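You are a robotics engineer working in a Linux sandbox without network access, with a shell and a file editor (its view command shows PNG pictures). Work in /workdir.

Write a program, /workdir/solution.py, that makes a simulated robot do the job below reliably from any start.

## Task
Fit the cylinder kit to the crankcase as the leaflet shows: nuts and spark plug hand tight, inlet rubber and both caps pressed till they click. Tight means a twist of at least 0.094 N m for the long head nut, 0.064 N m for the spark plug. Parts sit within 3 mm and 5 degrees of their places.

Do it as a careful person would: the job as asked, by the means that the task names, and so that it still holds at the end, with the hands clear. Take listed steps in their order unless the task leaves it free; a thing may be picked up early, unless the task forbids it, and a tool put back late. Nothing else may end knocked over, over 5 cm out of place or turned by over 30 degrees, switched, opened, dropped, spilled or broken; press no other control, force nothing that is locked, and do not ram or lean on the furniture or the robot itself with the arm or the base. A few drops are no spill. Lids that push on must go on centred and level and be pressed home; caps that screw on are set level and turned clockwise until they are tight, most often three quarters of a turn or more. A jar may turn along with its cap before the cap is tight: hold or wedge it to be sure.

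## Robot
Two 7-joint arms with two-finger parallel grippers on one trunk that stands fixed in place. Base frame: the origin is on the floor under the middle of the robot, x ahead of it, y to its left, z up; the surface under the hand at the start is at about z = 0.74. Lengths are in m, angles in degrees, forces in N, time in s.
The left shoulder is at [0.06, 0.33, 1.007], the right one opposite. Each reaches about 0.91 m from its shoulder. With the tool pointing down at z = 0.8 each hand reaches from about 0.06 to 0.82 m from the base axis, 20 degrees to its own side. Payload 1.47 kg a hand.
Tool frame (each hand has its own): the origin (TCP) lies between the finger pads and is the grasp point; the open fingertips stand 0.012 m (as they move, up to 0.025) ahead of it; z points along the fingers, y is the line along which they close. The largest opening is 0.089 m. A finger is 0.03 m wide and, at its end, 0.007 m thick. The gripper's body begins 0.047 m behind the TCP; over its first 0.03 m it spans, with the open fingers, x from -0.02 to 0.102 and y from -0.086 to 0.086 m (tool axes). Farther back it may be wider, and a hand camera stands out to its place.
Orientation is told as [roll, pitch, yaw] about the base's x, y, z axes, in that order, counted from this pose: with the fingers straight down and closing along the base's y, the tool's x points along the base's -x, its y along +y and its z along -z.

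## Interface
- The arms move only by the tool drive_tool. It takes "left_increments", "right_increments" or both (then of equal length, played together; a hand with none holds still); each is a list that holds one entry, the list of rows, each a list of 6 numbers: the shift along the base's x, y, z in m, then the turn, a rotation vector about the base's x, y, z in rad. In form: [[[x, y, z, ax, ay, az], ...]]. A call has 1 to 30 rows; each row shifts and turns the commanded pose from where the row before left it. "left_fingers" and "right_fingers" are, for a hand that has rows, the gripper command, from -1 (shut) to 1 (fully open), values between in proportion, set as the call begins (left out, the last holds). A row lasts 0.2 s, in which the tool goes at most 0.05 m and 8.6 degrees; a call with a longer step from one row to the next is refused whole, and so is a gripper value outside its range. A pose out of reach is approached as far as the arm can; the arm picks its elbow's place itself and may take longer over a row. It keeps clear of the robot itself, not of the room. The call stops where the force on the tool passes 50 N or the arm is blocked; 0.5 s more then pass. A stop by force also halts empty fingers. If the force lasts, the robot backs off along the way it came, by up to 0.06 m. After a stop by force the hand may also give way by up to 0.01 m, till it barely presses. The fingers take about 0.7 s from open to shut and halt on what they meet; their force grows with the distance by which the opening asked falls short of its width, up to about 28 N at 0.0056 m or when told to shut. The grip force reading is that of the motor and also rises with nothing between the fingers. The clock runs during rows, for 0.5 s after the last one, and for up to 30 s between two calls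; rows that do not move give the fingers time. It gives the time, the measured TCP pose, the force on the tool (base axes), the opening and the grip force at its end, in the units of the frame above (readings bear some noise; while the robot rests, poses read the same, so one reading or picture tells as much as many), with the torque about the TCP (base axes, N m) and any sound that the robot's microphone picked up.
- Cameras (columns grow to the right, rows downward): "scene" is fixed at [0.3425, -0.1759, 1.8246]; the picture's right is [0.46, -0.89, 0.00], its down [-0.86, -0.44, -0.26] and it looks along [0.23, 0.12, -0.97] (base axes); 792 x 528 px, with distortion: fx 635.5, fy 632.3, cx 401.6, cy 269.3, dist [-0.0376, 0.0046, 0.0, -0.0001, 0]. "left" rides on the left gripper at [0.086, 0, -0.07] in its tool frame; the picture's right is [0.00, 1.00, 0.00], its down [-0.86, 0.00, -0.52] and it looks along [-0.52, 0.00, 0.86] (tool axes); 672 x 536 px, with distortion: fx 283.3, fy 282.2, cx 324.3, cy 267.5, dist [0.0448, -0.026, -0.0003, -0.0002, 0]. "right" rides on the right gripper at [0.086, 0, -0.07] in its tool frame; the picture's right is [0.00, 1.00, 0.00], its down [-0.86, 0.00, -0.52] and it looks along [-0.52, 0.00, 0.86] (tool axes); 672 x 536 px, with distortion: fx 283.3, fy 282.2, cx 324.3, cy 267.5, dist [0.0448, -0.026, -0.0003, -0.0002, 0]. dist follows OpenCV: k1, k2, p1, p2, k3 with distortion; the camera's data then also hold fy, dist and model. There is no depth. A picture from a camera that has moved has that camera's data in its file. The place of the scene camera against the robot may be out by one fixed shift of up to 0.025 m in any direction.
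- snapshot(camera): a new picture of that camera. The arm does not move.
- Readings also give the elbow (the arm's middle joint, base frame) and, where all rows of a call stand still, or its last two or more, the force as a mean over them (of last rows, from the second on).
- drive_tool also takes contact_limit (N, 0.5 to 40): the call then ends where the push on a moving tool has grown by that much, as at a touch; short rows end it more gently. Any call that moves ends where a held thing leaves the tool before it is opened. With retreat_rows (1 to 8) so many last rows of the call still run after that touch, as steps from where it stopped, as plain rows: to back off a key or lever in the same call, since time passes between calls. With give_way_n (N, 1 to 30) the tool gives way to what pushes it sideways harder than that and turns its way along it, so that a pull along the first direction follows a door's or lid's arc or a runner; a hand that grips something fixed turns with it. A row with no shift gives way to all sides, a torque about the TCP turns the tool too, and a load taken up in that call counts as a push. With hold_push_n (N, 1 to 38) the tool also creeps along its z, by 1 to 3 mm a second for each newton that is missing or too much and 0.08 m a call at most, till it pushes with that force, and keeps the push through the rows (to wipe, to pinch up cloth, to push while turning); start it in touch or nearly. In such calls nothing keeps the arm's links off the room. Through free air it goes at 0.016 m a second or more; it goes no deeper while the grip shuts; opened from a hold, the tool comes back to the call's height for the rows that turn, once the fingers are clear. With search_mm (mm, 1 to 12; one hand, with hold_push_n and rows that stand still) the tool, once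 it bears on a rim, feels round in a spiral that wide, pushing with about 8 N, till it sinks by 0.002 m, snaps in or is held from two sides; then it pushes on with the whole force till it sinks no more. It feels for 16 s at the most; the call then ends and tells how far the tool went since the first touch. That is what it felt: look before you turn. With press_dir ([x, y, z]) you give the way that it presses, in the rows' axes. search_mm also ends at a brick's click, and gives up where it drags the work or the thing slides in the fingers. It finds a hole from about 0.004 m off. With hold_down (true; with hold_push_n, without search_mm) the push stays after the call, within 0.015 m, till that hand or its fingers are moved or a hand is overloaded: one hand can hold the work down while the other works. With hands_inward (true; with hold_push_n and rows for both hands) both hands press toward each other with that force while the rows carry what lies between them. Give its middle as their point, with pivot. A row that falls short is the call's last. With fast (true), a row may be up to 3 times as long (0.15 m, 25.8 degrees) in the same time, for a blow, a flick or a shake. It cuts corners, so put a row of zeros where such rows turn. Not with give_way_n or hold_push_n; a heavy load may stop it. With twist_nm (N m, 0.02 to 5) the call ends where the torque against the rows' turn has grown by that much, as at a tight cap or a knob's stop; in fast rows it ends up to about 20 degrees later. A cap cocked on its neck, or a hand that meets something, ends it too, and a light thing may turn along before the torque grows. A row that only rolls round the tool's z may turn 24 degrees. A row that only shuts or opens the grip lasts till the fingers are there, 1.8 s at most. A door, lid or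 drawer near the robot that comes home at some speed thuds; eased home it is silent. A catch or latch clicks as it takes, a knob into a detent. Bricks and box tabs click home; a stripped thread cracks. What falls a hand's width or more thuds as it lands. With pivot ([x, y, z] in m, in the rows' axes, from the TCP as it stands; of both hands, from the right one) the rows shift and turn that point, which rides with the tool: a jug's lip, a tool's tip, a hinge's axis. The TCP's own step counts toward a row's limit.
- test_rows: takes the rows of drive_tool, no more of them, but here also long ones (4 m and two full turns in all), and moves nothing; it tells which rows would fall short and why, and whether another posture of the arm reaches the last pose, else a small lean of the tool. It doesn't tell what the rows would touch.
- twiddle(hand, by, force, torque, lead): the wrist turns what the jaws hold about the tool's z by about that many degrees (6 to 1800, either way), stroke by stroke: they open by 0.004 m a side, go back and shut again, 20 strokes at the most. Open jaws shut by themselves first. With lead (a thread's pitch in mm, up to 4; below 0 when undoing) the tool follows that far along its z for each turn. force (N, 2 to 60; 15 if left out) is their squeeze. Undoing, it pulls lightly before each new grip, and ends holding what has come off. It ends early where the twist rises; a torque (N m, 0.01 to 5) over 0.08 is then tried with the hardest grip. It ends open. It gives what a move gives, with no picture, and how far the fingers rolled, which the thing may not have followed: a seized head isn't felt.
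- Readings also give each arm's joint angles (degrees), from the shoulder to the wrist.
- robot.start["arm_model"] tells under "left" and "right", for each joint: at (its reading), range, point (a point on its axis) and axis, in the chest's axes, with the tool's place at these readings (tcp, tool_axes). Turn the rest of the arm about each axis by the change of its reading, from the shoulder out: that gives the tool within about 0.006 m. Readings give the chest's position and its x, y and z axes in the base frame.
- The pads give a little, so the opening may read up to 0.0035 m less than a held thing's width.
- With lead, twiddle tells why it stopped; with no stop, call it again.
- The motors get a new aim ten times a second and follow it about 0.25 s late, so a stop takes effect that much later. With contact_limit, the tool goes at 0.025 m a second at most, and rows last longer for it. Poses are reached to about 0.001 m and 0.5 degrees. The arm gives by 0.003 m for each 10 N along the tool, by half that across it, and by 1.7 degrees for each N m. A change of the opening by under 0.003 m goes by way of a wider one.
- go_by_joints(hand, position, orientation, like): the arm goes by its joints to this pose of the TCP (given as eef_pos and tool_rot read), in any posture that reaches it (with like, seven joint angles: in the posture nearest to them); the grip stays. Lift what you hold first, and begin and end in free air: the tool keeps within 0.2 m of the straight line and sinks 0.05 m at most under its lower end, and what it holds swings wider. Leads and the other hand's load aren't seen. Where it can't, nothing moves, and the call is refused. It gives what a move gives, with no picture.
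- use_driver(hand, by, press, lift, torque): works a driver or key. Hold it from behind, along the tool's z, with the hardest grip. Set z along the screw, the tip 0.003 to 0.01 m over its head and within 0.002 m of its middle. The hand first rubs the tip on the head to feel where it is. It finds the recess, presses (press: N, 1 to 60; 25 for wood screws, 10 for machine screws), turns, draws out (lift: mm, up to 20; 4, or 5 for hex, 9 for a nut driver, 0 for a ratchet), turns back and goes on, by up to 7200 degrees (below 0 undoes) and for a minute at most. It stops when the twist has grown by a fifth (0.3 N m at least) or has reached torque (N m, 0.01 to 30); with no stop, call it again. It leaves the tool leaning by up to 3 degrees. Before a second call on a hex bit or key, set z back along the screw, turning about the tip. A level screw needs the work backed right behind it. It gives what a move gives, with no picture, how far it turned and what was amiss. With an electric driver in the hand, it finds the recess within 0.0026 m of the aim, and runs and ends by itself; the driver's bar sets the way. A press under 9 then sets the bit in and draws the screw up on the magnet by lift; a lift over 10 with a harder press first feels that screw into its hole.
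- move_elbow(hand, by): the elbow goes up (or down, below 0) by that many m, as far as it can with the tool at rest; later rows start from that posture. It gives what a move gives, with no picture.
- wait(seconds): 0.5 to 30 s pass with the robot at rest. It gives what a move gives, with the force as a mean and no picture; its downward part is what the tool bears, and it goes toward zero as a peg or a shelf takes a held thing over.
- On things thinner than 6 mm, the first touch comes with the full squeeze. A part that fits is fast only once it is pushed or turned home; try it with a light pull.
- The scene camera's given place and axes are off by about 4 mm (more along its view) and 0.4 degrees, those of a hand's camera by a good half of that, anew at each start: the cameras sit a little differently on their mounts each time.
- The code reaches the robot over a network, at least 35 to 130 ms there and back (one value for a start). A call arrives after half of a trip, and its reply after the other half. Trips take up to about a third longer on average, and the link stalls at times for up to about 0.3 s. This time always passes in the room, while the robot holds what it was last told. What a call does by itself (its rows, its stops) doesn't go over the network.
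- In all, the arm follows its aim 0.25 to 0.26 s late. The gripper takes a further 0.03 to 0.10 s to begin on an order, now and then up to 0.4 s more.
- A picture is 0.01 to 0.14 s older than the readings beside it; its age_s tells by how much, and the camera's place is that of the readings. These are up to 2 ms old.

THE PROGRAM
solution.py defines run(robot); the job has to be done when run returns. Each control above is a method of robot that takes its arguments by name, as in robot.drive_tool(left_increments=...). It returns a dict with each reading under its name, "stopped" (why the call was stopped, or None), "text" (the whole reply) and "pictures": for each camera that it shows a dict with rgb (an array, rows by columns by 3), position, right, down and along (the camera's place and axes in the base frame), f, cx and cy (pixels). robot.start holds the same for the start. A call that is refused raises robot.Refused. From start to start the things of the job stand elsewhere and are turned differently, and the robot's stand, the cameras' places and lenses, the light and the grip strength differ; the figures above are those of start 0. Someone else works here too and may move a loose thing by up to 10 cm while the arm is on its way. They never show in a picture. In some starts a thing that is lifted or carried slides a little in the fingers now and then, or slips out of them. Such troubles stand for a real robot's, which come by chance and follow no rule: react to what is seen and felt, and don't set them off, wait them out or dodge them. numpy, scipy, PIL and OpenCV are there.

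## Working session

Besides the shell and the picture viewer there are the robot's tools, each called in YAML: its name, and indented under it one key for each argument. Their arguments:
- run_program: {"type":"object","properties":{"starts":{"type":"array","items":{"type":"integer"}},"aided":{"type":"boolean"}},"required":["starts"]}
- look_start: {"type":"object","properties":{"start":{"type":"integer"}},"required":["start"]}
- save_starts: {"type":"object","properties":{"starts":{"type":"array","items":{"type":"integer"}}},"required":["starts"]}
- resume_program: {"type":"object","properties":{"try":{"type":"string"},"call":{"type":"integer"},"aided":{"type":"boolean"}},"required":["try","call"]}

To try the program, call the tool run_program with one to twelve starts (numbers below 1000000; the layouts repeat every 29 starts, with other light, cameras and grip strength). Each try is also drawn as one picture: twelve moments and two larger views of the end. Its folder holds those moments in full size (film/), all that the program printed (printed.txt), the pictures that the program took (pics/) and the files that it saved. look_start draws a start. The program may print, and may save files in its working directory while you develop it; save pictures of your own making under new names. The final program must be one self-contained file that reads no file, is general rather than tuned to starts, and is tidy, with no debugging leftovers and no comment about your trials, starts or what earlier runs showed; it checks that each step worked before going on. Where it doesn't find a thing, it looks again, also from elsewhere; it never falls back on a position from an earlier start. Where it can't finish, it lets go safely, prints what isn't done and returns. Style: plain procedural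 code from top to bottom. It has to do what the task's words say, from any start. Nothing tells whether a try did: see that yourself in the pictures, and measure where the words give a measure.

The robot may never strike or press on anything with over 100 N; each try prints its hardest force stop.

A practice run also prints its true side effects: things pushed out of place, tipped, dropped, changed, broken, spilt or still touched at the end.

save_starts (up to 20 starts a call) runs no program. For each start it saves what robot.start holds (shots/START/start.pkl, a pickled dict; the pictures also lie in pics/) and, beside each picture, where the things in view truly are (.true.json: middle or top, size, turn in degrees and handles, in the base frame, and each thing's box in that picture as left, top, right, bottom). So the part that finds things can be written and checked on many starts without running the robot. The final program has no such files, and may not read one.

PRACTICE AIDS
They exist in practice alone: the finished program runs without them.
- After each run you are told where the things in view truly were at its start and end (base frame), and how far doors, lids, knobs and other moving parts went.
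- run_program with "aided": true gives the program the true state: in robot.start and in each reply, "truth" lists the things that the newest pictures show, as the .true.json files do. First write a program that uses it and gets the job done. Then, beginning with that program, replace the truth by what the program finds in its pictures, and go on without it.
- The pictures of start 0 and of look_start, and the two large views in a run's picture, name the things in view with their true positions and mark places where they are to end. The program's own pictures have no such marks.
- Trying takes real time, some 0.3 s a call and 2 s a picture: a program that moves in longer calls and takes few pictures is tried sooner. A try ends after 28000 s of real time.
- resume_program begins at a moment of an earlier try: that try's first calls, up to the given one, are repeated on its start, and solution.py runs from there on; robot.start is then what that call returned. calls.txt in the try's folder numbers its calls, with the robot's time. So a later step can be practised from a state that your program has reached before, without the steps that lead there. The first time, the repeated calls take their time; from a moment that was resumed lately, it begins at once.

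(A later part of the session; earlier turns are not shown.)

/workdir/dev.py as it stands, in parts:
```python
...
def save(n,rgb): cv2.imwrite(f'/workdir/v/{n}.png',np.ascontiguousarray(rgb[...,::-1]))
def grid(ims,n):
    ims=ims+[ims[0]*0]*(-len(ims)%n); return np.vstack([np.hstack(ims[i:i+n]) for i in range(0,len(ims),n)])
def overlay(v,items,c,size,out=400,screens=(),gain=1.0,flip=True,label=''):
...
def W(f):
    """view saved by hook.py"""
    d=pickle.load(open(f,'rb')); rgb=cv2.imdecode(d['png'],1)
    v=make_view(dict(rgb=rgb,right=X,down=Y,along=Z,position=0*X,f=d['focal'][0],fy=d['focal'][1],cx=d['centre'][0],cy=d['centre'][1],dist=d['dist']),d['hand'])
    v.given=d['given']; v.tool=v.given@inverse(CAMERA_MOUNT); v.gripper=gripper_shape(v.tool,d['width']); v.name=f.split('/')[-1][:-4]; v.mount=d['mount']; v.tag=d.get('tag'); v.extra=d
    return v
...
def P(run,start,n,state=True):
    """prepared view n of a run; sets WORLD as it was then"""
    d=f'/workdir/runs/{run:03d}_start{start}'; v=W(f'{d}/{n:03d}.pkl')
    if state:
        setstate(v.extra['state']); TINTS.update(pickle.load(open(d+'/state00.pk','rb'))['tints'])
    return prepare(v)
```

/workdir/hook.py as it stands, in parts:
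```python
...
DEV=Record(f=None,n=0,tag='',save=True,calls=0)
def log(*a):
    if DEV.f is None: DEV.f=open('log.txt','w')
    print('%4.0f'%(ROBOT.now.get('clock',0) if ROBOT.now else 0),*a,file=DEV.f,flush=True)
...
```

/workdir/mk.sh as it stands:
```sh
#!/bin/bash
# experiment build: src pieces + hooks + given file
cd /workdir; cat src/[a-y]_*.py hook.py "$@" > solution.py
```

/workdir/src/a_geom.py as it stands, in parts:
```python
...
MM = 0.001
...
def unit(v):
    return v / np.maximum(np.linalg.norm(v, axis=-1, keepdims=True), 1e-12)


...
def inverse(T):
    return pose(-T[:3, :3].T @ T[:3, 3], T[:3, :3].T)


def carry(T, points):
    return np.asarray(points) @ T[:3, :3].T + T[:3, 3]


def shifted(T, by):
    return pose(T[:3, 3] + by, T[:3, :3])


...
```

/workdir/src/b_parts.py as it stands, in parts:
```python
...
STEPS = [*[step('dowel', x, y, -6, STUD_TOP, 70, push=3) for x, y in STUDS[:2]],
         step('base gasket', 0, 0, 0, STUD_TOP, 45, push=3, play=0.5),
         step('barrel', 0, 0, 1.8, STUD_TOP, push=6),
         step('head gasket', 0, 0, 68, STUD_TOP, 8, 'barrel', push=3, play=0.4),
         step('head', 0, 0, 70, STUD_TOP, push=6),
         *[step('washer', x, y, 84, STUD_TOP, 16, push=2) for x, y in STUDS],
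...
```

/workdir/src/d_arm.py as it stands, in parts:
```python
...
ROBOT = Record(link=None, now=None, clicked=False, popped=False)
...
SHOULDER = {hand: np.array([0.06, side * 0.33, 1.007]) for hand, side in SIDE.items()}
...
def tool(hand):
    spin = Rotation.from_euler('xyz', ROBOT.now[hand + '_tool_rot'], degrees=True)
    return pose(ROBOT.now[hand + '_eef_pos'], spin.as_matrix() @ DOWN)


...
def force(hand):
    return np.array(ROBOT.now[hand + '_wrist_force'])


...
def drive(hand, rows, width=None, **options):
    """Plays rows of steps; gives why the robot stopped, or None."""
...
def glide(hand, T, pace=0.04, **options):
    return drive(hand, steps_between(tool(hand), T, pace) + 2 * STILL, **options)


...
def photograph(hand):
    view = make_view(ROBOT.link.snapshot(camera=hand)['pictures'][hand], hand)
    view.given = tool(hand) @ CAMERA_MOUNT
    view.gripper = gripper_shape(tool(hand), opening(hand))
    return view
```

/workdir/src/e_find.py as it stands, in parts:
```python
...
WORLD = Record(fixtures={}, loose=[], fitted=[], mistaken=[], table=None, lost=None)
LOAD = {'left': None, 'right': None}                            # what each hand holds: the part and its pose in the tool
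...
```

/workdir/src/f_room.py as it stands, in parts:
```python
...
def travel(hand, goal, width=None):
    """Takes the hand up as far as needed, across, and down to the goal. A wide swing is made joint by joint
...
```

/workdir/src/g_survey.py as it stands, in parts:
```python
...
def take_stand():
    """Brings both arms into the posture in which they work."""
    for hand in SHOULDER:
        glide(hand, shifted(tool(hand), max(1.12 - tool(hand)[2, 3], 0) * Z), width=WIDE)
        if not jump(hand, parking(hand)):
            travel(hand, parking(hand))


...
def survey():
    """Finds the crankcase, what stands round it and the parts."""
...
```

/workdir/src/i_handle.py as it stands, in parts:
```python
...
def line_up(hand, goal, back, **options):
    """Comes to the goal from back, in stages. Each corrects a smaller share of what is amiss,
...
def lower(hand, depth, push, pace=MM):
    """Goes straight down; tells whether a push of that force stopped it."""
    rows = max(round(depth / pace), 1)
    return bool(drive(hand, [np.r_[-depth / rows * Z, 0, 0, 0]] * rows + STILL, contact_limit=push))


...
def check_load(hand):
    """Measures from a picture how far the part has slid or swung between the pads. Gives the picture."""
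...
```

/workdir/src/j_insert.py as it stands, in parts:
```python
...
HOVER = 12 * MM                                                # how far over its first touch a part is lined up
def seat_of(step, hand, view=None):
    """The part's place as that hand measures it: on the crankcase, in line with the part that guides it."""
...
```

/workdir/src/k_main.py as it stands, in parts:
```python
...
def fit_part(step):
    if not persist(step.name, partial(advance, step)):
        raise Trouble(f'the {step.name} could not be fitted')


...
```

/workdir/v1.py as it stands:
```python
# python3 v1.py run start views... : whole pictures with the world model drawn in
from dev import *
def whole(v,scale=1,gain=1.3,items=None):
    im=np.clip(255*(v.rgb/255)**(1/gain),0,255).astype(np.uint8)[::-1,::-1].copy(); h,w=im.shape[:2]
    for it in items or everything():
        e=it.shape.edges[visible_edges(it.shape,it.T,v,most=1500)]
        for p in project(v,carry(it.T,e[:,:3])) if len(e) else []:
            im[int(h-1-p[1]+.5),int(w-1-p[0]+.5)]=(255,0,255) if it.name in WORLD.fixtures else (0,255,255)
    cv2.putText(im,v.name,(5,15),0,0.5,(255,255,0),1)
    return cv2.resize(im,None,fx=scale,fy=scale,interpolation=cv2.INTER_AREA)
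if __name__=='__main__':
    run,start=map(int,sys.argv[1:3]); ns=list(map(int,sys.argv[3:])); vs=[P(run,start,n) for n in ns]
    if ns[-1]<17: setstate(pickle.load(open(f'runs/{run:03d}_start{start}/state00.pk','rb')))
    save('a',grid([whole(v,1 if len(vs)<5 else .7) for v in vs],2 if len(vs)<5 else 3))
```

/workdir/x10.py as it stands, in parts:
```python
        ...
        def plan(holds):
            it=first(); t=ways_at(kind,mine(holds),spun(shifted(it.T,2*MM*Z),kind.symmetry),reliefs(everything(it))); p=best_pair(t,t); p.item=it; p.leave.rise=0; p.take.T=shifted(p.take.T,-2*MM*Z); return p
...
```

```bash
cd /workdir && cat > x11.py <<'E'

# ---- experiment: what pops?
STEPS[:]=STEPS[16:]
def heard(): return ROBOT.now['text'].partition('heard:')[2].split('\n')[0]
def rel(h,rows,label,**o):
    try: drive(h,[np.r_[r,0,0,0] for r in rows],**o)
    except Refusal as r: log('REFUSED',str(r)[:200]); return ''
    except Trouble as t: log('trouble',t)
    log('   ',label,(tool(h)-DEV.ref)[:3,3]*1000,'F',force(h),'T',np.array(ROBOT.now[h+'_ft_torque'])*100,heard(),(ROBOT.now['stopped'] or '')[:60]); return heard()
O=[0*Z]
def probe(h,d,label,maxF,n=9):
    start=tool(h); got=''
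    for i in range(n):
        got=rel(h,[d*.9*MM]+O,label)
        if 'pop' in got or abs(force(h)@d)>maxF: break
    return start,'pop' in got
def back(h,T): glide(h,T,.002); rel(h,O,'back')
def pull(h,label):
    start,p=probe(h,Z,label,25,10); rel(h,[Z*.003]*3+O,'up'); v=photograph(h); log('   photo',v.name); return start
_lg=let_go
def let_go(h):
    name=LOAD[h].item.name; DEV.ref=tool(h); out=unit((tool(h)[:3,3]-SHOULDER[h])*[1,1,0]); DEV.out=out
    if name=='inlet rubber' and ROBOT.clicked:
        log('RUBBER tests; out',out,'tool z',tool(h)[:3,2]); rel(h,O*2,'rest')
        s,p=probe(h,out,'side',14); back(h,s)
        if p: rel(h,O*5,'resnap',hold_push_n=8,press_dir=[0,0,-1]); back(h,s)
        s,p=probe(h,-Z,'down',16); back(h,s)
        if p: rel(h,O*5,'resnap',hold_push_n=8,press_dir=[0,0,-1]); back(h,s)
    _lg(h)
_pi=put_in
def put_in(step,plan):
    if step.name!='inlet cap': return _pi(step,plan)
    hand,load=plan.hand,LOAD[plan.hand]; h=hand
    spin=inverse(step.seat)@plan.leave.T
    travel(hand,shifted(seat_of(step,hand)@spin,(step.entry+HOVER)*Z)@inverse(load.T))
    seat=seat_of(step,hand,check_load(hand))@spin
    line_up(hand,shifted(seat,(step.entry+2*MM)*Z)@inverse(load.T),(HOVER-2*MM)*Z,contact_limit=6)
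    DEV.ref=seat@inverse(load.T); out=unit((tool(h)[:3,3]-SHOULDER[h])*[1,1,0]); log('CAP tests; out',out,'tool z',tool(h)[:3,2])
    lower(h,.009,3)
    got=''
    for f in (6,9,12,14):
        got=rel(h,O*8,'give %d'%f,hold_push_n=f,press_dir=[0,0,-1],give_way_n=1)
        if 'snap' in got: break
    if 'snap' not in got:
        for f in (6,9,12,14):
            got=rel(h,O*8,'push %d'%f,hold_push_n=f,press_dir=[0,0,-1])
            if 'snap' in got: break
    rel(h,[Z*.001]+O*2,'ease')
    s,p=probe(h,out,'side',14); back(h,s)
    s=pull(h,'pull')
    glide(h,shifted(s,.004*Z),.002); lower(h,.004,3)
    for i in range(10):
        f=force(h); got=rel(h,[-Z*.9*MM+f*[1,1,0]*.15*MM]+O,'steer')
        if 'snap' in got and i>3: break
    s=pull(h,'pull'); glide(h,shifted(s,.004*Z),.002); lower(h,.004,3)
    for i in range(10): got=rel(h,[-Z*.9*MM]+O,'plain')
    s=pull(h,'pull'); glide(h,shifted(s,.002*Z),.002); _lg(h); raise SystemExit
def run(robot):
    ROBOT.link,ROBOT.now=robot,robot.start
    take_stand(); survey()
    try:
        for step in STEPS: fit_part(step)
    except SystemExit: pass
E
./mk.sh x11.py; python3 v1.py 31 121 37 39 41 43 53 55 69 71 >/dev/null
```

```text
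(no output)
```

run_program:
  starts: [118,38,59,101]

```text
start 118: the program ran to its end; ended at 342 s after 243 calls; force stops 0; side effects: none; picture: runs/032_start118/film.png
truly, at the start (base frame, m): crankcase stand middle [0.471, 0.125, 0.833], turned -102.0 degrees; hollow dowel middle [0.404, 0.436, 0.748], turned 95.0 degrees; hollow dowel middle [0.51, 0.508, 0.748], turned -61.0 degrees; green base gasket middle [0.468, 0.31, 0.758], turned -90.0 degrees; cylinder barrel middle [0.68, 0.386, 0.791], turned -83.0 degrees; copper head gasket middle [0.518, 0.424, 0.758], turned -90.0 degrees; cylinder head middle [0.478, -0.258, 0.761], turned -164.0 degrees; head washer middle [0.423, -0.064, 0.758], turned -90.0 degrees; head washer middle [0.423, -0.106, 0.758], turned -90.0 degrees; head washer middle [0.424, -0.148, 0.758], turned -90.0 degrees; head washer middle [0.424, -0.19, 0.758], turned -90.0 degrees; reed valve block middle [0.724, 0.479, 0.756], turned 140.0 degrees; long head nut middle [0.462, -0.007, 0.753], turned -90.0 degrees; long head nut middle [0.523, -0.173, 0.762], turned -18.0 degrees; long head nut middle [0.505, -0.034, 0.762], turned 138.0 degrees; long head nut middle [0.663, 0.135, 0.753], turned -13.0 degrees
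truly, at the end (base frame, m): crankcase stand middle [0.471, 0.125, 0.833], turned -102.0 degrees; hollow dowel middle [0.404, 0.436, 0.748], turned 95.0 degrees; hollow dowel middle [0.51, 0.508, 0.748], turned -61.0 degrees; green base gasket middle [0.468, 0.31, 0.758], turned -90.0 degrees; cylinder barrel middle [0.68, 0.386, 0.791], turned -83.0 degrees; copper head gasket middle [0.518, 0.424, 0.758], turned -90.0 degrees; cylinder head middle [0.478, -0.258, 0.761], turned -164.0 degrees; head washer middle [0.423, -0.064, 0.758], turned -90.0 degrees; head washer middle [0.423, -0.106, 0.758], turned -90.0 degrees; head washer middle [0.424, -0.148, 0.758], turned -90.0 degrees; head washer middle [0.424, -0.19, 0.758], turned -90.0 degrees; reed valve block middle [0.46, 0.072, 0.808], turned -102.0 degrees; long head nut middle [0.462, -0.007, 0.753], turned -90.0 degrees; long head nut middle [0.523, -0.173, 0.762], turned -18.0 degrees; long head nut middle [0.505, -0.034, 0.762], turned 138.0 degrees; long head nut middle [0.663, 0.135, 0.753], turned -13.0 degrees

start 38: the program ran to its end; ended at 336 s after 244 calls; force stops 0; side effects: none; picture: runs/032_start38/film.png
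truly, at the start (base frame, m): crankcase stand middle [0.508, 0.149, 0.833], turned 37.0 degrees; hollow dowel middle [0.751, 0.479, 0.748], turned 46.0 degrees; hollow dowel middle [0.364, 0.215, 0.748], turned -142.0 degrees; green base gasket middle [0.368, 0.36, 0.758], turned -90.0 degrees; cylinder barrel middle [0.535, 0.357, 0.791], turned -175.0 degrees; copper head gasket middle [0.418, 0.474, 0.758], turned -90.0 degrees; cylinder head middle [0.47, -0.063, 0.766], turned -113.0 degrees; head washer middle [0.345, -0.01, 0.758], turned -90.0 degrees; head washer middle [0.345, -0.052, 0.758], turned -90.0 degrees; head washer middle [0.345, -0.094, 0.758], turned -90.0 degrees; head washer middle [0.345, -0.136, 0.758], turned -90.0 degrees; reed valve block middle [0.403, 0.567, 0.756], turned -102.0 degrees; long head nut middle [0.628, 0.007, 0.753], turned 36.0 degrees; long head nut middle [0.377, -0.249, 0.753], turned 137.0 degrees; long head nut middle [0.361, 0.172, 0.753], turned 80.0 degrees; long head nut middle [0.657, -0.147, 0.753], turned 96.0 degrees
truly, at the end (base frame, m): crankcase stand middle [0.508, 0.149, 0.833], turned 37.0 degrees; hollow dowel middle [0.751, 0.479, 0.748], turned 46.0 degrees; hollow dowel middle [0.364, 0.215, 0.748], turned -142.0 degrees; green base gasket middle [0.368, 0.36, 0.758], turned -90.0 degrees; cylinder barrel middle [0.535, 0.357, 0.791], turned -175.0 degrees; copper head gasket middle [0.418, 0.474, 0.758], turned -90.0 degrees; cylinder head middle [0.47, -0.063, 0.766], turned -113.0 degrees; head washer middle [0.345, -0.136, 0.758], turned -90.0 degrees; reed valve block middle [0.552, 0.181, 0.808], turned 36.0 degrees; long head nut middle [0.628, 0.007, 0.753], turned 36.0 degrees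; long head nut middle [0.377, -0.249, 0.753], turned 137.0 degrees; long head nut middle [0.361, 0.172, 0.753], turned 80.0 degrees; long head nut middle [0.657, -0.147, 0.753], turned 96.0 degrees; spark plug middle [0.557, -0.254, 0.772], turned -26.0 degrees; red plug cap middle [0.393, -0.165, 0.774], turned -45.0 degrees; inlet rubber middle [0.552, 0.181, 0.839], turned 39.0 degrees

start 59: the program ran to its end; ended at 348 s after 246 calls; force stops 0; side effects: none; picture: runs/032_start59/film.png
truly, at the start (base frame, m): crankcase stand middle [0.574, 0.007, 0.833], turned -83.0 degrees; hollow dowel middle [0.458, 0.085, 0.748], turned -94.0 degrees; hollow dowel middle [0.413, 0.239, 0.748], turned 167.0 degrees; green base gasket middle [0.518, 0.21, 0.758], turned -90.0 degrees; cylinder barrel middle [0.72, 0.194, 0.791], turned -24.0 degrees; copper head gasket middle [0.568, 0.324, 0.758], turned -90.0 degrees; cylinder head middle [0.676, -0.394, 0.758], turned -23.0 degrees; head washer middle [0.495, -0.16, 0.758], turned -90.0 degrees; head washer middle [0.495, -0.202, 0.758], turned -90.0 degrees; head washer middle [0.495, -0.244, 0.758], turned -90.0 degrees; head washer middle [0.495, -0.286, 0.758], turned -90.0 degrees; reed valve block middle [0.474, 0.316, 0.765], turned -144.0 degrees; long head nut middle [0.434, -0.137, 0.753], turned -23.0 degrees; long head nut middle [0.775, -0.291, 0.753], turned 146.0 degrees; long head nut middle [0.742, -0.154, 0.762], turned 135.0 degrees; long head nut middle [0.518, -0.339, 0.762], turned -5.0 degrees
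truly, at the end (base frame, m): crankcase stand middle [0.575, 0.007, 0.833], turned -83.0 degrees; hollow dowel middle [0.458, 0.085, 0.748], turned -94.0 degrees; hollow dowel middle [0.413, 0.239, 0.748], turned 167.0 degrees; green base gasket middle [0.518, 0.21, 0.758], turned -90.0 degrees; cylinder barrel middle [0.72, 0.194, 0.791], turned -24.0 degrees; copper head gasket middle [0.568, 0.324, 0.758], turned -90.0 degrees; cylinder head middle [0.676, -0.394, 0.758], turned -23.0 degrees; head washer middle [0.495, -0.16, 0.758], turned -90.0 degrees; head washer middle [0.495, -0.202, 0.758], turned -90.0 degrees; head washer middle [0.495, -0.244, 0.758], turned -90.0 degrees; head washer middle [0.495, -0.286, 0.758], turned -90.0 degrees; reed valve block middle [0.582, -0.046, 0.808], turned 97.0 degrees; long head nut middle [0.434, -0.137, 0.753], turned -23.0 degrees; long head nut middle [0.775, -0.291, 0.753], turned 146.0 degrees; long head nut middle [0.742, -0.154, 0.762], turned 135.0 degrees; long head nut middle [0.518, -0.339, 0.762], turned -5.0 degrees

start 101: the program ran to its end; ended at 321 s after 235 calls; force stops 0; side effects: none; picture: runs/032_start101/film.png
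truly, at the start (base frame, m): crankcase stand middle [0.515, -0.009, 0.833], turned -16.0 degrees; hollow dowel middle [0.709, 0.405, 0.748], turned 45.0 degrees; hollow dowel middle [0.369, -0.035, 0.748], turned 159.0 degrees; green base gasket middle [0.453, 0.165, 0.758], turned -84.0 degrees; cylinder barrel middle [0.612, 0.249, 0.791], turned -11.0 degrees; copper head gasket middle [0.491, 0.283, 0.758], turned -84.0 degrees; cylinder head middle [0.714, -0.291, 0.76], turned 160.0 degrees; head washer middle [0.445, -0.16, 0.758], turned -90.0 degrees; head washer middle [0.445, -0.202, 0.758], turned -90.0 degrees; head washer middle [0.445, -0.244, 0.758], turned -90.0 degrees; head washer middle [0.445, -0.286, 0.758], turned -90.0 degrees; reed valve block middle [0.418, 0.403, 0.756], turned 72.0 degrees; long head nut middle [0.382, -0.138, 0.753], turned -23.0 degrees; long head nut middle [0.676, -0.094, 0.753], turned -80.0 degrees; long head nut middle [0.68, -0.385, 0.753], turned -21.0 degrees; long head nut middle [0.443, -0.392, 0.753], turned 57.0 degrees
truly, at the end (base frame, m): crankcase stand middle [0.515, -0.01, 0.833], turned -16.0 degrees; hollow dowel middle [0.709, 0.405, 0.748], turned 45.0 degrees; hollow dowel middle [0.369, -0.035, 0.748], turned 159.0 degrees; green base gasket middle [0.453, 0.165, 0.758], turned -84.0 degrees; cylinder barrel middle [0.612, 0.249, 0.791], turned -11.0 degrees; copper head gasket middle [0.491, 0.283, 0.758], turned -84.0 degrees; cylinder head middle [0.714, -0.291, 0.76], turned 160.0 degrees; head washer middle [0.445, -0.16, 0.758], turned -90.0 degrees; head washer middle [0.445, -0.202, 0.758], turned -90.0 degrees; head washer middle [0.445, -0.244, 0.758], turned -90.0 degrees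; head washer middle [0.445, -0.286, 0.758], turned -90.0 degrees; reed valve block middle [0.568, -0.024, 0.808], turned 164.0 degrees; long head nut middle [0.382, -0.138, 0.753], turned -23.0 degrees; long head nut middle [0.676, -0.094, 0.753], turned -80.0 degrees; long head nut middle [0.68, -0.385, 0.753], turned -21.0 degrees; spark plug middle [0.377, -0.233, 0.772], turned 45.0 degrees
```

```bash
cd /workdir; for s in 118 38; do echo "#### $s"; awk '/RUBBER/{p=1} p' runs/032_start$s/log.txt | grep -v "   ! \|look\|take\|sight" | cut -c6-135 | tr -s ' '; done
```

```text
#### 118
RUBBER tests; out [ 0.8 -0.5 -0. ] tool z [ 0. 0. -1.]
 rest [0. 0. 0.] F [0. 0.7 7.9] T [2. 1. 4.] 
 side [0.1 0. 0. ] F [-2.1 2.1 7.9] T [4. 1. 5.] 
 side [0.1 0. 0. ] F [-3.6 3.3 8.9] T [ 5. 1. -1.] 
 side [ 0.2 -0.1 -0.1] F [-6. 4.9 10.9] T [14. 8. -1.] 
 side [ 0.3 -0.2 -0.1] F [-6.8 7.1 12.4] T [12. 15. -6.] 
 side [ 0.4 -0.2 -0.2] F [-9.4 7.8 12.5] T [14. 22. -3.] 
 side [ 0.4 -0.3 -0.2] F [-12.5 8.4 12.1] T [19. 18. -7.] 
 back [ 0.2 -0.3 -0.4] F [-11.1 7.4 11.8] T [19. 32. 1.] 
 down [ 0.2 -0.3 -0.4] F [-9.8 6.4 12.8] T [20. 36. 2.] 
 down [ 0.3 -1.7 -2.6] F [-9.8 5.6 11.9] T [13. 35. -1.] 
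 down [ 0.2 -1.7 -2.7] F [-9.8 6. 12.5] T [14. 36. -1.] 
 down [ 0.2 -1.7 -2.7] F [-9.6 5.5 13.5] T [15. 34. 9.] 
 down [ 0.2 -1.7 -2.7] F [-10.1 5.7 13.7] T [18. 36. 2.] 
 down [ 0.3 -2.7 -5.5] F [-7.9 3.9 10.4] T [12. 22. 2.] 
 down [ 0.3 -2.7 -5.5] F [-8.4 3. 11.1] T [11. 24. 7.] 
 down [ 0.4 -2.8 -5.5] F [-12.1 5.5 15.7] T [12. 29. 3.] 
 down [ 0.4 -2.8 -5.6] F [-11.2 3.9 15.8] T [14. 32. 1.] 
 back [ 0.3 -2.7 -5.6] F [-5.4 -0.3 5.7] T [-2. 32. -8.] 
== 2 inlet cap call 145
 plan l hold 0 cost 0.6 tilt 0>0 rise 0
CAP tests; out [ 0.8 -0.5 -0. ] tool z [-0. -0. -1.]
 lower 9 STOP [ 0.3 -0.9 9. ] F [-0.3 -0.3 -0.2]
 give 6 [ 0.8 -0.1 1.4] F [0.4 1.6 5.4] T [-4. -3. 1.] 
 give 9 [0.7 0. 1.2] F [0.6 1.1 7.8] T [-4. -3. 3.] 
 give 12 [0.3 0.5 0.3] F [-0.1 1.2 12.3] T [-1. 4. -6.] snap 
 ease [0.2 0.5 0.3] F [2.3 0.4 8.3] T [-1. -5. -3.] 
 side [0.3 0.5 0.2] F [ 0. 2. 11.3] T [ 4. 1. -4.] 
 side [0.4 0.4 0.1] F [-3.4 2.7 13.7] T [ 4. 8. -4.] 
 side [ 0.5 0.3 -0.2] F [-5.9 4.2 13.8] T [ 7. 17. -2.] 
 side [ 1.3 -0.6 -1.1] F [-4.8 3.1 11.6] T [ 6. 13. 2.] pop 
 back [ 1.2 -0.5 -1. ] F [-0.4 0.6 8.6] T [3. 6. 1.] 
 pull [ 1.2 -0.5 -1. ] F [ 0.6 -0.1 5.4] T [ 1. 1. -2.] 
 pull [ 1. -0.3 -1. ] F [ 1.6 -1.1 5.4] T [-4. -3. 0.] 
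 pull [ 1. -0.3 -1. ] F [-0.9 -0.3 2.9] T [-6. -2. -2.] 
 pull [ 0.7 0.3 -1.1] F [ 0.9 -0.2 2.7] T [-7. 0. 3.] 
 pull [ 0.4 0.2 -0.3] F [ 1. -0.2 -0.3] T [-2. 0. -3.] 
 pull [0.3 0.5 0.4] F [0.2 0. 0.5] T [-4. 0. -3.] 
 pull [0.2 0.6 1.1] F [ 1. -1. -0.7] T [ 1. -5. 2.] 
 pull [0.1 0.5 2.1] F [-0.3 0.6 -0.2] T [-3. 2. -4.] 
 pull [0.8 1.3 3. ] F [ 0.6 0.1 -1.2] T [-3. 5. 1.] 
 pull [0.3 0.6 4.1] F [0.7 0.4 0.2] T [3. 0. 4.] 
 up [ 0.8 1.2 12.6] F [ 0.5 0. -1.9] T [1. 3. 0.] 
 photo 035
 lower 4 [ 0.4 -0.3 0.4] F [-1.4 0.7 0.8]
 steer [ 0.4 -0.1 0.2] F [-0.2 0.1 3.6] T [7. 8. 4.] 
 steer [ 0.7 -0.3 -1.3] F [-0.6 1.3 4.2] T [ 0. 2. -4.] 
 steer [ 0.8 -0.4 -1.3] F [-0.4 0.8 3.8] T [ 2. 8. -2.] 
 steer [ 0.7 -0.3 -1.3] F [ 0.2 -0.1 5.3] T [1. 9. 4.] 
 steer [ 0.8 -0.3 -1.3] F [-0.3 0.3 6.7] T [ 3. 10. 5.] 
 steer [ 0.8 -0.4 -1.3] F [-1.1 1. 9.5] T [7. 9. 0.] 
 steer [ 0.9 -0.4 -1.4] F [-2.2 1.9 10.4] T [-1. 12. -2.] 
 steer [ 1. -0.5 -1.4] F [-3.6 2.4 12.3] T [ 4. 13. -2.] 
 steer [ 1. -0.5 -1.4] F [-2.5 1.7 12.1] T [3. 8. 1.] 
 steer [ 0.9 -0.4 -1.5] F [-2. 0.7 14.1] T [ 6. 15. -2.] 
 pull [ 0.9 -0.4 -1.4] F [-1.3 -0.4 12.5] T [ 5. 13. 2.] 
 pull [ 1. -0.5 -1.4] F [-1.7 0.8 11. ] T [ 0. 10. 1.] 
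 pull [ 0.9 -0.4 -1.4] F [ 0.5 -1. 9.2] T [-3. 5. 0.] 
 pull [ 0.8 -0.3 -1.4] F [ 0.1 -1.5 6.5] T [-4. 5. 2.] 
 pull [ 0.7 -0.2 -1.4] F [1.3 0.2 5.7] T [2. 1. 3.] 
 pull [ 0.6 -0.1 -1.4] F [-0.1 -1.5 4.1] T [-5. 1. 1.] 
 pull [ 0.2 0.2 -1.4] F [ 1.2 -1.3 2.7] T [-6. -5. 0.] 
 pull [-0. 0.4 -1.4] F [ 1. -1.3 1.8] T [-7. -8. 0.] 
 pull [-0.6 1.2 -1.2] F [ 1.5 -0.9 0.3] T [-4. -6. -4.] 
 pull [-0.6 1.2 -1.1] F [ 0.9 0. -0.7] T [-2. -6. -2.] 
 up [-0.8 1.3 7.9] F [-0.8 1.4 -0.9] T [ 2. -1. 0.] 
 photo 036
 lower 4 STOP [ 0.9 -1. 3.7] F [-1.3 0.2 1.4]
 plain [ 1.3 -1.3 3.5] F [-0.6 1.3 1.5] T [3. 3. 1.] 
 plain [ 1.2 -1.1 3.2] F [-0.4 0.5 2.8] T [6. 4. 3.] 
 plain [ 0.6 -0.4 0.4] F [-1.6 1.2 -0.2] T [7. 7. 1.] 
 plain [ 0.6 -0.8 0.5] F [-0.9 3.3 -0.2] T [13. 3. -1.] 
 plain [ 0.6 -0.5 0. ] F [-0.5 1.5 1.3] T [ 6. 5. -1.] 
 plain [ 0.5 -0.4 -0.1] F [-1. 1.5 1.7] T [5. 2. 0.] 
 plain [ 0.7 -0.5 -0.2] F [-0.8 1.3 3.9] T [4. 3. 3.] 
 plain [ 0.9 -0.4 -1.3] F [-1.9 1.6 3.7] T [2. 8. 0.] 
 plain [ 1. -0.6 -1.3] F [-1.4 1.4 6.7] T [ 6. 10. -2.] 
 plain [ 1.2 -0.7 -1.3] F [-1.6 2.5 8.8] T [ 4. 13. -1.] 
 pull [ 1.2 -0.7 -1.3] F [-1.1 1.6 4.3] T [ 8. 11. -1.] 
 pull [ 1.1 -0.7 -1.3] F [ 0.5 -0.1 3. ] T [3. 5. 0.] 
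 pull [ 0.7 -0.4 -1.3] F [ 0.3 -1.1 2.7] T [-1. 0. 6.] 
 pull [ 0.5 -0.4 -1.3] F [-0.2 0.9 0.7] T [ 0. -3. 1.] 
 pull [ 0.6 -0.3 -0.1] F [-0.5 0.2 1. ] T [-1. 0. -1.] 
 pull [ 0.9 -0.6 0. ] F [-0.7 1.7 1.2] T [ 7. 6. -1.] 
 pull [ 0.5 -0.2 0.8] F [ 0. 1.2 -0.9] T [ 1. 3. -3.] 
 pull [ 0.4 -0.1 1.9] F [ 0.6 0. -0.4] T [ 3. 1. -3.] 
 pull [ 1.1 -1.1 2.8] F [-0.1 0. 0.2] T [ 2. 3. -1.] 
 pull [ 1.3 -0.8 4.1] F [-0.4 -0.4 -0.2] T [-2. -1. -3.] 
 up [ 0.9 0.3 12.2] F [-0.6 -0.3 -0.1] T [ 2. 3. -5.] 
 photo 037
#### 38
RUBBER tests; out [ 1. -0.3 -0. ] tool z [-0.3 -0. -1. ]
 rest [0. 0. 0.] F [-1.3 1.1 5.6] T [2. 2. 1.] 
 side [0.1 0. 0. ] F [-2.6 1.1 5.9] T [0. 5. 2.] 
 side [ 0.2 -0.1 0. ] F [-5.1 2.2 7.1] T [-1. 11. 0.] 
 side [ 0.2 -0.1 0. ] F [-5.9 1.4 7.3] T [-1. 15. 5.] 
 side [ 0.3 -0.1 -0.1] F [-8.8 2.6 9. ] T [-1. 18. 5.] 
 side [ 0.5 -0.1 -0.1] F [-11. 3.4 9.5] T [ 4. 26. 6.] 
 side [ 0.6 -0.6 -0.4] F [-13.5 5.4 9.2] T [ 7. 26. 9.] 
 back [ 1.1 0.2 -1. ] F [-8.7 4.2 6.8] T [10. 24. 1.] 
 down [ 1.1 0.1 -1. ] F [-9.7 4.3 9.7] T [10. 28. 2.] 
 down [ 1.1 0.1 -1.1] F [-9.5 3.7 9.3] T [ 9. 26. -1.] 
 down [ 1.7 0.1 -1.5] F [-8.4 3.7 9.7] T [12. 22. 3.] 
 down [ 1.9 0.2 -1.8] F [-6.4 2.8 10.8] T [10. 21. -6.] 
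 down [ 1.8 0.2 -2.1] F [-7.7 2.7 10.7] T [ 7. 21. -1.] 
 down [ 2.7 0.3 -3.3] F [-5.7 3.6 10.8] T [ 9. 22. -3.] 
 down [ 2.7 0.3 -3.3] F [-5.8 2.8 11. ] T [ 8. 19. 7.] 
 down [ 3. 0. -4.2] F [-4.9 4.1 11.2] T [11. 16. -4.] 
 down [ 3. 0. -4.2] F [-5.9 4.6 12.8] T [ 8. 18. -1.] 
 back [ 3.1 0.1 -4.3] F [0.8 2.6 4.9] T [8. 5. 7.] 
== 2 inlet cap call 147
 plan l hold 0 cost 0.6 tilt 0>0 rise 0
CAP tests; out [ 1. -0.3 -0. ] tool z [ 0. 0. -1.]
 lower 9 STOP [ 1.2 -0.7 8.8] F [-0.2 0.4 -0.1]
 give 6 [ 0.8 -0.3 1.6] F [-0.5 -0.2 3.7] T [ 3. 0. -1.] 
 give 9 [ 0.9 -0.2 1.4] F [-0.4 -1.5 8.2] T [ 5. -1. 0.] 
 give 12 [ 0.2 -0.2 0. ] F [-0.1 0.6 11.7] T [ 8. -1. 5.] snap 
 ease [ 0.3 -0.2 -0.1] F [-1. 0.1 10.4] T [2. 3. 2.] 
 side [ 0.4 -0.3 -0.1] F [-3. 0.9 11.8] T [6. 6. 5.] 
 side [ 0.6 -0.3 -0.3] F [-5.7 1.7 12.3] T [ 6. 17. 4.] 
 side [ 1.9 -0.7 -0.9] F [-4.5 2.3 10.7] T [ 5. 13. 4.] pop 
 back [ 1.3 -0.5 -1.2] F [0.3 0.5 9.2] T [10. 1. 4.] 
 pull [ 0.9 -0.4 -1.1] F [2.4 0.4 5.3] T [ 3. -9. 1.] 
 pull [ 0.2 -0.4 -1. ] F [1.9 0. 4.2] T [ 3. -4. -4.] 
 pull [ 0.1 -0.4 -1. ] F [ 0.7 -0.3 4.4] T [ 3. -4. 1.] 
 pull [-0. -0.3 -1. ] F [0.8 0.1 3.9] T [ 2. -5. -2.] 
 pull [-0.9 -0.1 -1. ] F [ 2.3 -0.3 2.7] T [ 1. -8. -3.] 
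 pull [-1. 0. -1.] F [1.3 0.2 1. ] T [-2. -5. -2.] 
 pull [-1. 0. -0.5] F [ 0.8 -0.5 0. ] T [-4. -2. 1.] 
 pull [-1.1 0.2 1. ] F [ 3. -1.1 1. ] T [ 0. -11. 2.] 
 pull [-0.6 0.2 1.9] F [ 0.7 -0.3 -0.9] T [ 0. -11. 1.] 
 pull [-1.2 0.2 2.8] F [ 0.9 -0.8 0. ] T [-2. -2. 2.] 
 up [-1.9 0.4 12.4] F [0.5 0. 0. ] T [ 1. 1. -4.] 
 photo 035
 lower 4 STOP [ 1.2 -0.4 0.5] F [-1.6 0.9 0.9]
 steer [ 1.3 -0.5 0.3] F [-2.8 0.6 2.6] T [4. 8. 3.] 
 steer [ 1.6 -0.4 0. ] F [-3. 0. 4.4] T [ 7. 18. -3.] 
 steer [ 1.5 -0.4 0. ] F [-3.1 1.1 3.9] T [ 5. 11. -1.] 
 steer [ 1.6 -0.4 -0.9] F [-2.1 1.4 4.8] T [6. 5. 2.] 
 steer [ 1.4 -0.4 -0.9] F [-0.7 0.5 4.3] T [4. 7. 6.] 
 steer [ 1.4 -0.3 -0.9] F [-0.6 0.8 6.5] T [ 9. 7. -2.] 
 steer [ 1.4 -0.4 -0.9] F [-2.2 1.2 7.6] T [ 8. 12. 3.] 
 steer [ 1.5 -0.4 -0.9] F [-3.4 0.9 9.9] T [12. 13. 1.] 
 steer [ 1.4 -0.3 -1. ] F [-0.8 0.4 10.2] T [8. 7. 2.] 
 steer [ 1.4 -0.3 -1. ] F [-1.7 1.2 11.2] T [5. 6. 0.] 
 pull [ 1.3 -0.3 -1. ] F [-1.6 1.5 9.6] T [4. 4. 4.] 
 pull [ 1.3 -0.3 -1. ] F [ 0.4 -0.2 7.5] T [7. 2. 1.] 
 pull [ 1.2 -0.3 -1. ] F [0.3 0.3 6.5] T [-3. -3. -3.] 
 pull [ 1.2 -0.2 -1. ] F [ 0.1 -1.2 5.2] T [-2. 0. 1.] 
 pull [ 1.2 -0.2 -1. ] F [ 0.2 -0.8 3.4] T [3. 0. 2.] 
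 pull [ 1.2 -0.1 -1. ] F [-0.4 -0.8 4.2] T [-3. -7. -1.] 
 pull [ 0.6 -0.2 -1.2] F [0. 0.3 3. ] T [ 0. -3. 1.] 
 pull [-0.2 0. -1.4] F [ 1.5 -0.1 2.9] T [ -2. -11. 0.] 
 pull [-0.6 0.5 -1.3] F [-0.3 0.3 1. ] T [ 0. -4. 2.] 
 pull [-0.2 0.4 0.3] F [ 0.6 -0.5 0.4] T [-2. -5. 0.] 
 up [-1.4 0.8 8.5] F [ 0.3 0. -0.2] T [3. 1. 4.] 
 photo 036
 lower 4 STOP [ 2.4 -0.3 3.8] F [-0.4 -0.3 0.9]
 plain [ 2. -0.3 3.7] F [-1.1 1. 2.3] T [ 5. 4. -1.] 
 plain [ 1.9 -0.3 3.4] F [-2.1 1.3 4.8] T [ 9. 12. 5.] 
 plain [ 0.9 -0.1 0.7] F [-1.6 0.2 -0.9] T [ 2. 7. -1.] 
 plain [ 1. -0.5 0.7] F [-1. 2. -0.4] T [5. 9. 2.] 
 plain [ 0.8 -0.4 0.3] F [-1. 1.5 1.2] T [ 8. 10. 0.] 
 plain [ 1.2 -0.5 0.2] F [-2.9 0.7 1.8] T [8. 8. 4.] 
 plain [ 0.9 -0.3 0.2] F [-1. 1. 3.6] T [ 8. 14. 1.] 
 plain [ 1.3 -0.6 -1.4] F [-1.5 1.6 3.6] T [5. 6. 1.] 
 plain [ 1.6 -0.7 -1.4] F [-4.7 1.9 6.6] T [ 5. 13. 2.] 
 plain [ 1.6 -0.7 -1.4] F [-3.3 1. 7.5] T [ 7. 12. 3.] 
 pull [ 1.8 -0.7 -1.3] F [-3.3 1.5 4.4] T [ 8. 11. 5.] 
 pull [ 1.8 -0.6 -1.3] F [-2.8 2.6 4.6] T [ 8. 12. 6.] 
 pull [ 2. -0.4 -1.2] F [-4.8 2.2 4.3] T [ 8. 14. -2.] 
 pull [ 1.9 -0.4 -1.2] F [-2.1 0.8 0.9] T [6. 5. 2.] 
 pull [ 1.9 -0.6 -0.9] F [-1. 2. -0.6] T [15. 6. 2.] 
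 pull [ 1.5 -1. 0.1] F [-2.8 2.3 0.5] T [10. 17. 2.] 
 pull [ 1.5 -1. 0.2] F [-3.3 2.1 -0.4] T [ 8. 13. 1.] 
 pull [ 1.3 -0.7 2. ] F [-2.1 0.8 -0.7] T [ 3. 10. 0.] 
 pull [ 2.4 -1. 3.2] F [-0.8 0.8 -0.6] T [8. 4. 2.] 
 pull [ 2. -0.8 4.3] F [-0.3 0.4 0.4] T [5. 3. 1.] 
 up [ 1.8 -0.8 13.2] F [ 0.4 0.2 -0.1] T [-1. 1. 1.] 
 photo 037
```

```bash
cd /workdir && export OMP_NUM_THREADS=1 OPENBLAS_NUM_THREADS=1; cp v/a.png v/g121.png; for s in 59 101; do echo "#### $s"; awk '/RUBBER/{p=1} p' runs/032_start$s/log.txt | grep -v "   ! \|look\|take\|sight" | grep -B1 -E "pop|snap|tests|give|push" | cut -c6-135 | tr -s ' '; done; python3 - <<'E'
from dev import *
ims=[]
for s in (118,38,59,101):
    fs=sorted(glob.glob(f'runs/032_start{s}/[0-9][0-9][0-9].pkl'))[-4:]
    for f in fs[:2]+fs[-1:]:
        v=W(f); c=carry(v.tool,[0,0,.04]); ims.append(overlay(v,[],c,.10,300,gain=1.8,label=' %d'%s))
save('a',grid(ims,6))
E
```

```text
#### 59
RUBBER tests; out [ 0.8 -0.6 -0. ] tool z [ 0. 0. -1.]

 plan r hold 4 cost 2.3 tilt 30>30 rise 0
CAP tests; out [ 0.9 0.5 -0. ] tool z [-0.3 0.4 -0.9]
 lower 9 STOP [0.6 0.1 8.7] F [ 0.1 -0.4 1.3]
 give 6 [0.8 0.1 1.6] F [-0.3 -0.3 5.3] T [-1. 0. -2.] 
 give 9 [ 0.7 -0. 1.4] F [-0.2 1. 10.1] T [ 4. -1. 1.] 
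 give 12 [ 0.2 -0.3 0.4] F [ 1.6 0.6 10. ] T [ 9. -1. 0.] snap 

 side [ 0.4 -0.3 0.3] F [-1.8 -1. 10.9] T [11. 8. -1.] 
 side [ 1. -0. -0.1] F [-3.3 -2.5 11.4] T [-4. 9. 1.] pop 
#### 101
RUBBER tests; out [ 0.8 -0.6 -0. ] tool z [ 0. 0. -1.]

 plan r hold 0 cost 0.6 tilt 0>0 rise 0
CAP tests; out [ 0.9 0.5 -0. ] tool z [-0. 0. -1.]
 lower 9 STOP [ 0.3 -0.6 8.1] F [-1.3 -0.6 -0.7]
 give 6 [ 0.5 -0.2 1.3] F [-1.7 -0.7 4.9] T [-2. 3. -4.] 
 give 9 [ 0.4 -0.2 1.2] F [-1.1 0.3 8. ] T [-4. 8. -1.] 
 give 12 [-0.2 -0.1 0.1] F [-1.1 -0.4 11.8] T [0. 7. 2.] snap 

 side [-0.2 -0.1 -0. ] F [-1. -1.4 10.1] T [-1. 7. 1.] 
 side [ 0.1 0. -0.4] F [-3.8 -2.8 11.9] T [-6. 8. 0.] pop 
```

View /workdir/v/a.png

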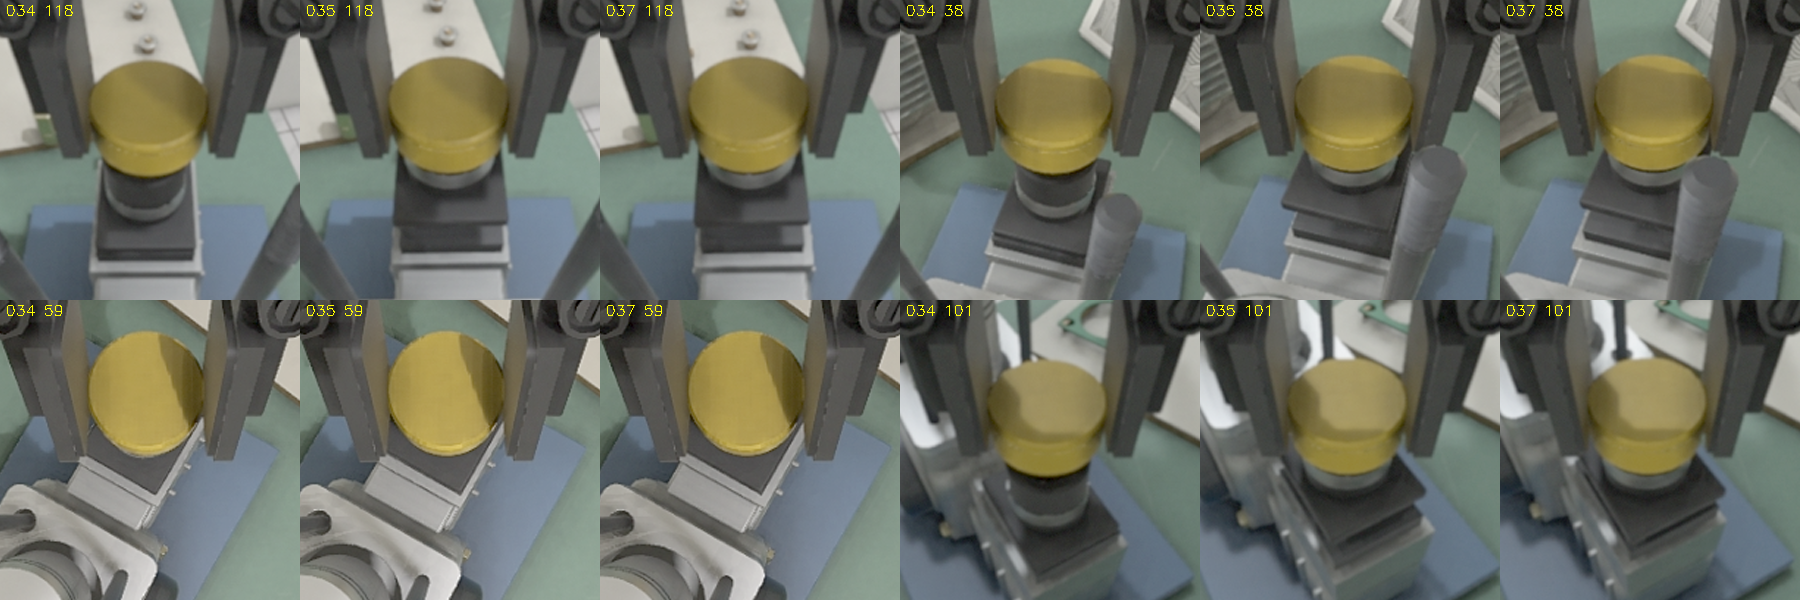

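```bash
cd /workdir && export OMP_NUM_THREADS=1 OPENBLAS_NUM_THREADS=1; python3 - <<'E'
from dev import *
ims=[]
for n in (36,37,38,39,40,41,42,43):
    v=P(31,121,n); c=carry(WORLD.fixtures['crankcase'].T,[0,0,.01]); ims.append(overlay(v,[],c,.11,400,gain=1.5))
save('a',grid(ims,4))
E
grep -A12 "== 3 barrel" runs/031_start121/log.txt | cut -c1-150
```

```text
 874 == 3 barrel call 559
 882   look barrel l #187 was 0.72 now 0.70 [658.8 276.9 764.2] y80 t0.0 moved [ 0.1 -0.1  0.2] 
 882   plan l hold 0 cost 0.6 tilt 0>0 rise 0
 896   take #188 still 0.72 w 83.9 shift [-0.1 -0.1 -0.2] off [ 1.4 -0.6 -0.1]
 911    lower 6  [ 0.6  0.8 88. ] F [-0.6  0.  -5.4]
 918    lower 73  [ 0.4  0.8 15.8] F [-0.4 -2.4 -5.2]
 920    lower 18 STOP [ 0.4  0.6 10.5] F [-1.2 -0.3 -4.1]
 925    feel [0.5 0.2 0.4] F [ 0.4 -1.5 -3.1] it sank and bears again, or is held from
 928   sight #190 n1 0.76 [ 0.4 -0.1  0.6] tilt 0.2 ok
 928 == 4 head gasket call 588
 936   look gasket l #192 was 0.67 now 0.81 [607.  416.8 756.2] y1 t0.0 moved [-0.  -0.6  0. ] 
 936   plan l hold 0 cost 0.1 tilt 0>0 rise 4
 948   take #193 still 0.75 w 54.5 shift [0.  0.1 0.3] off [ 0.  -0.9  0.3]
```

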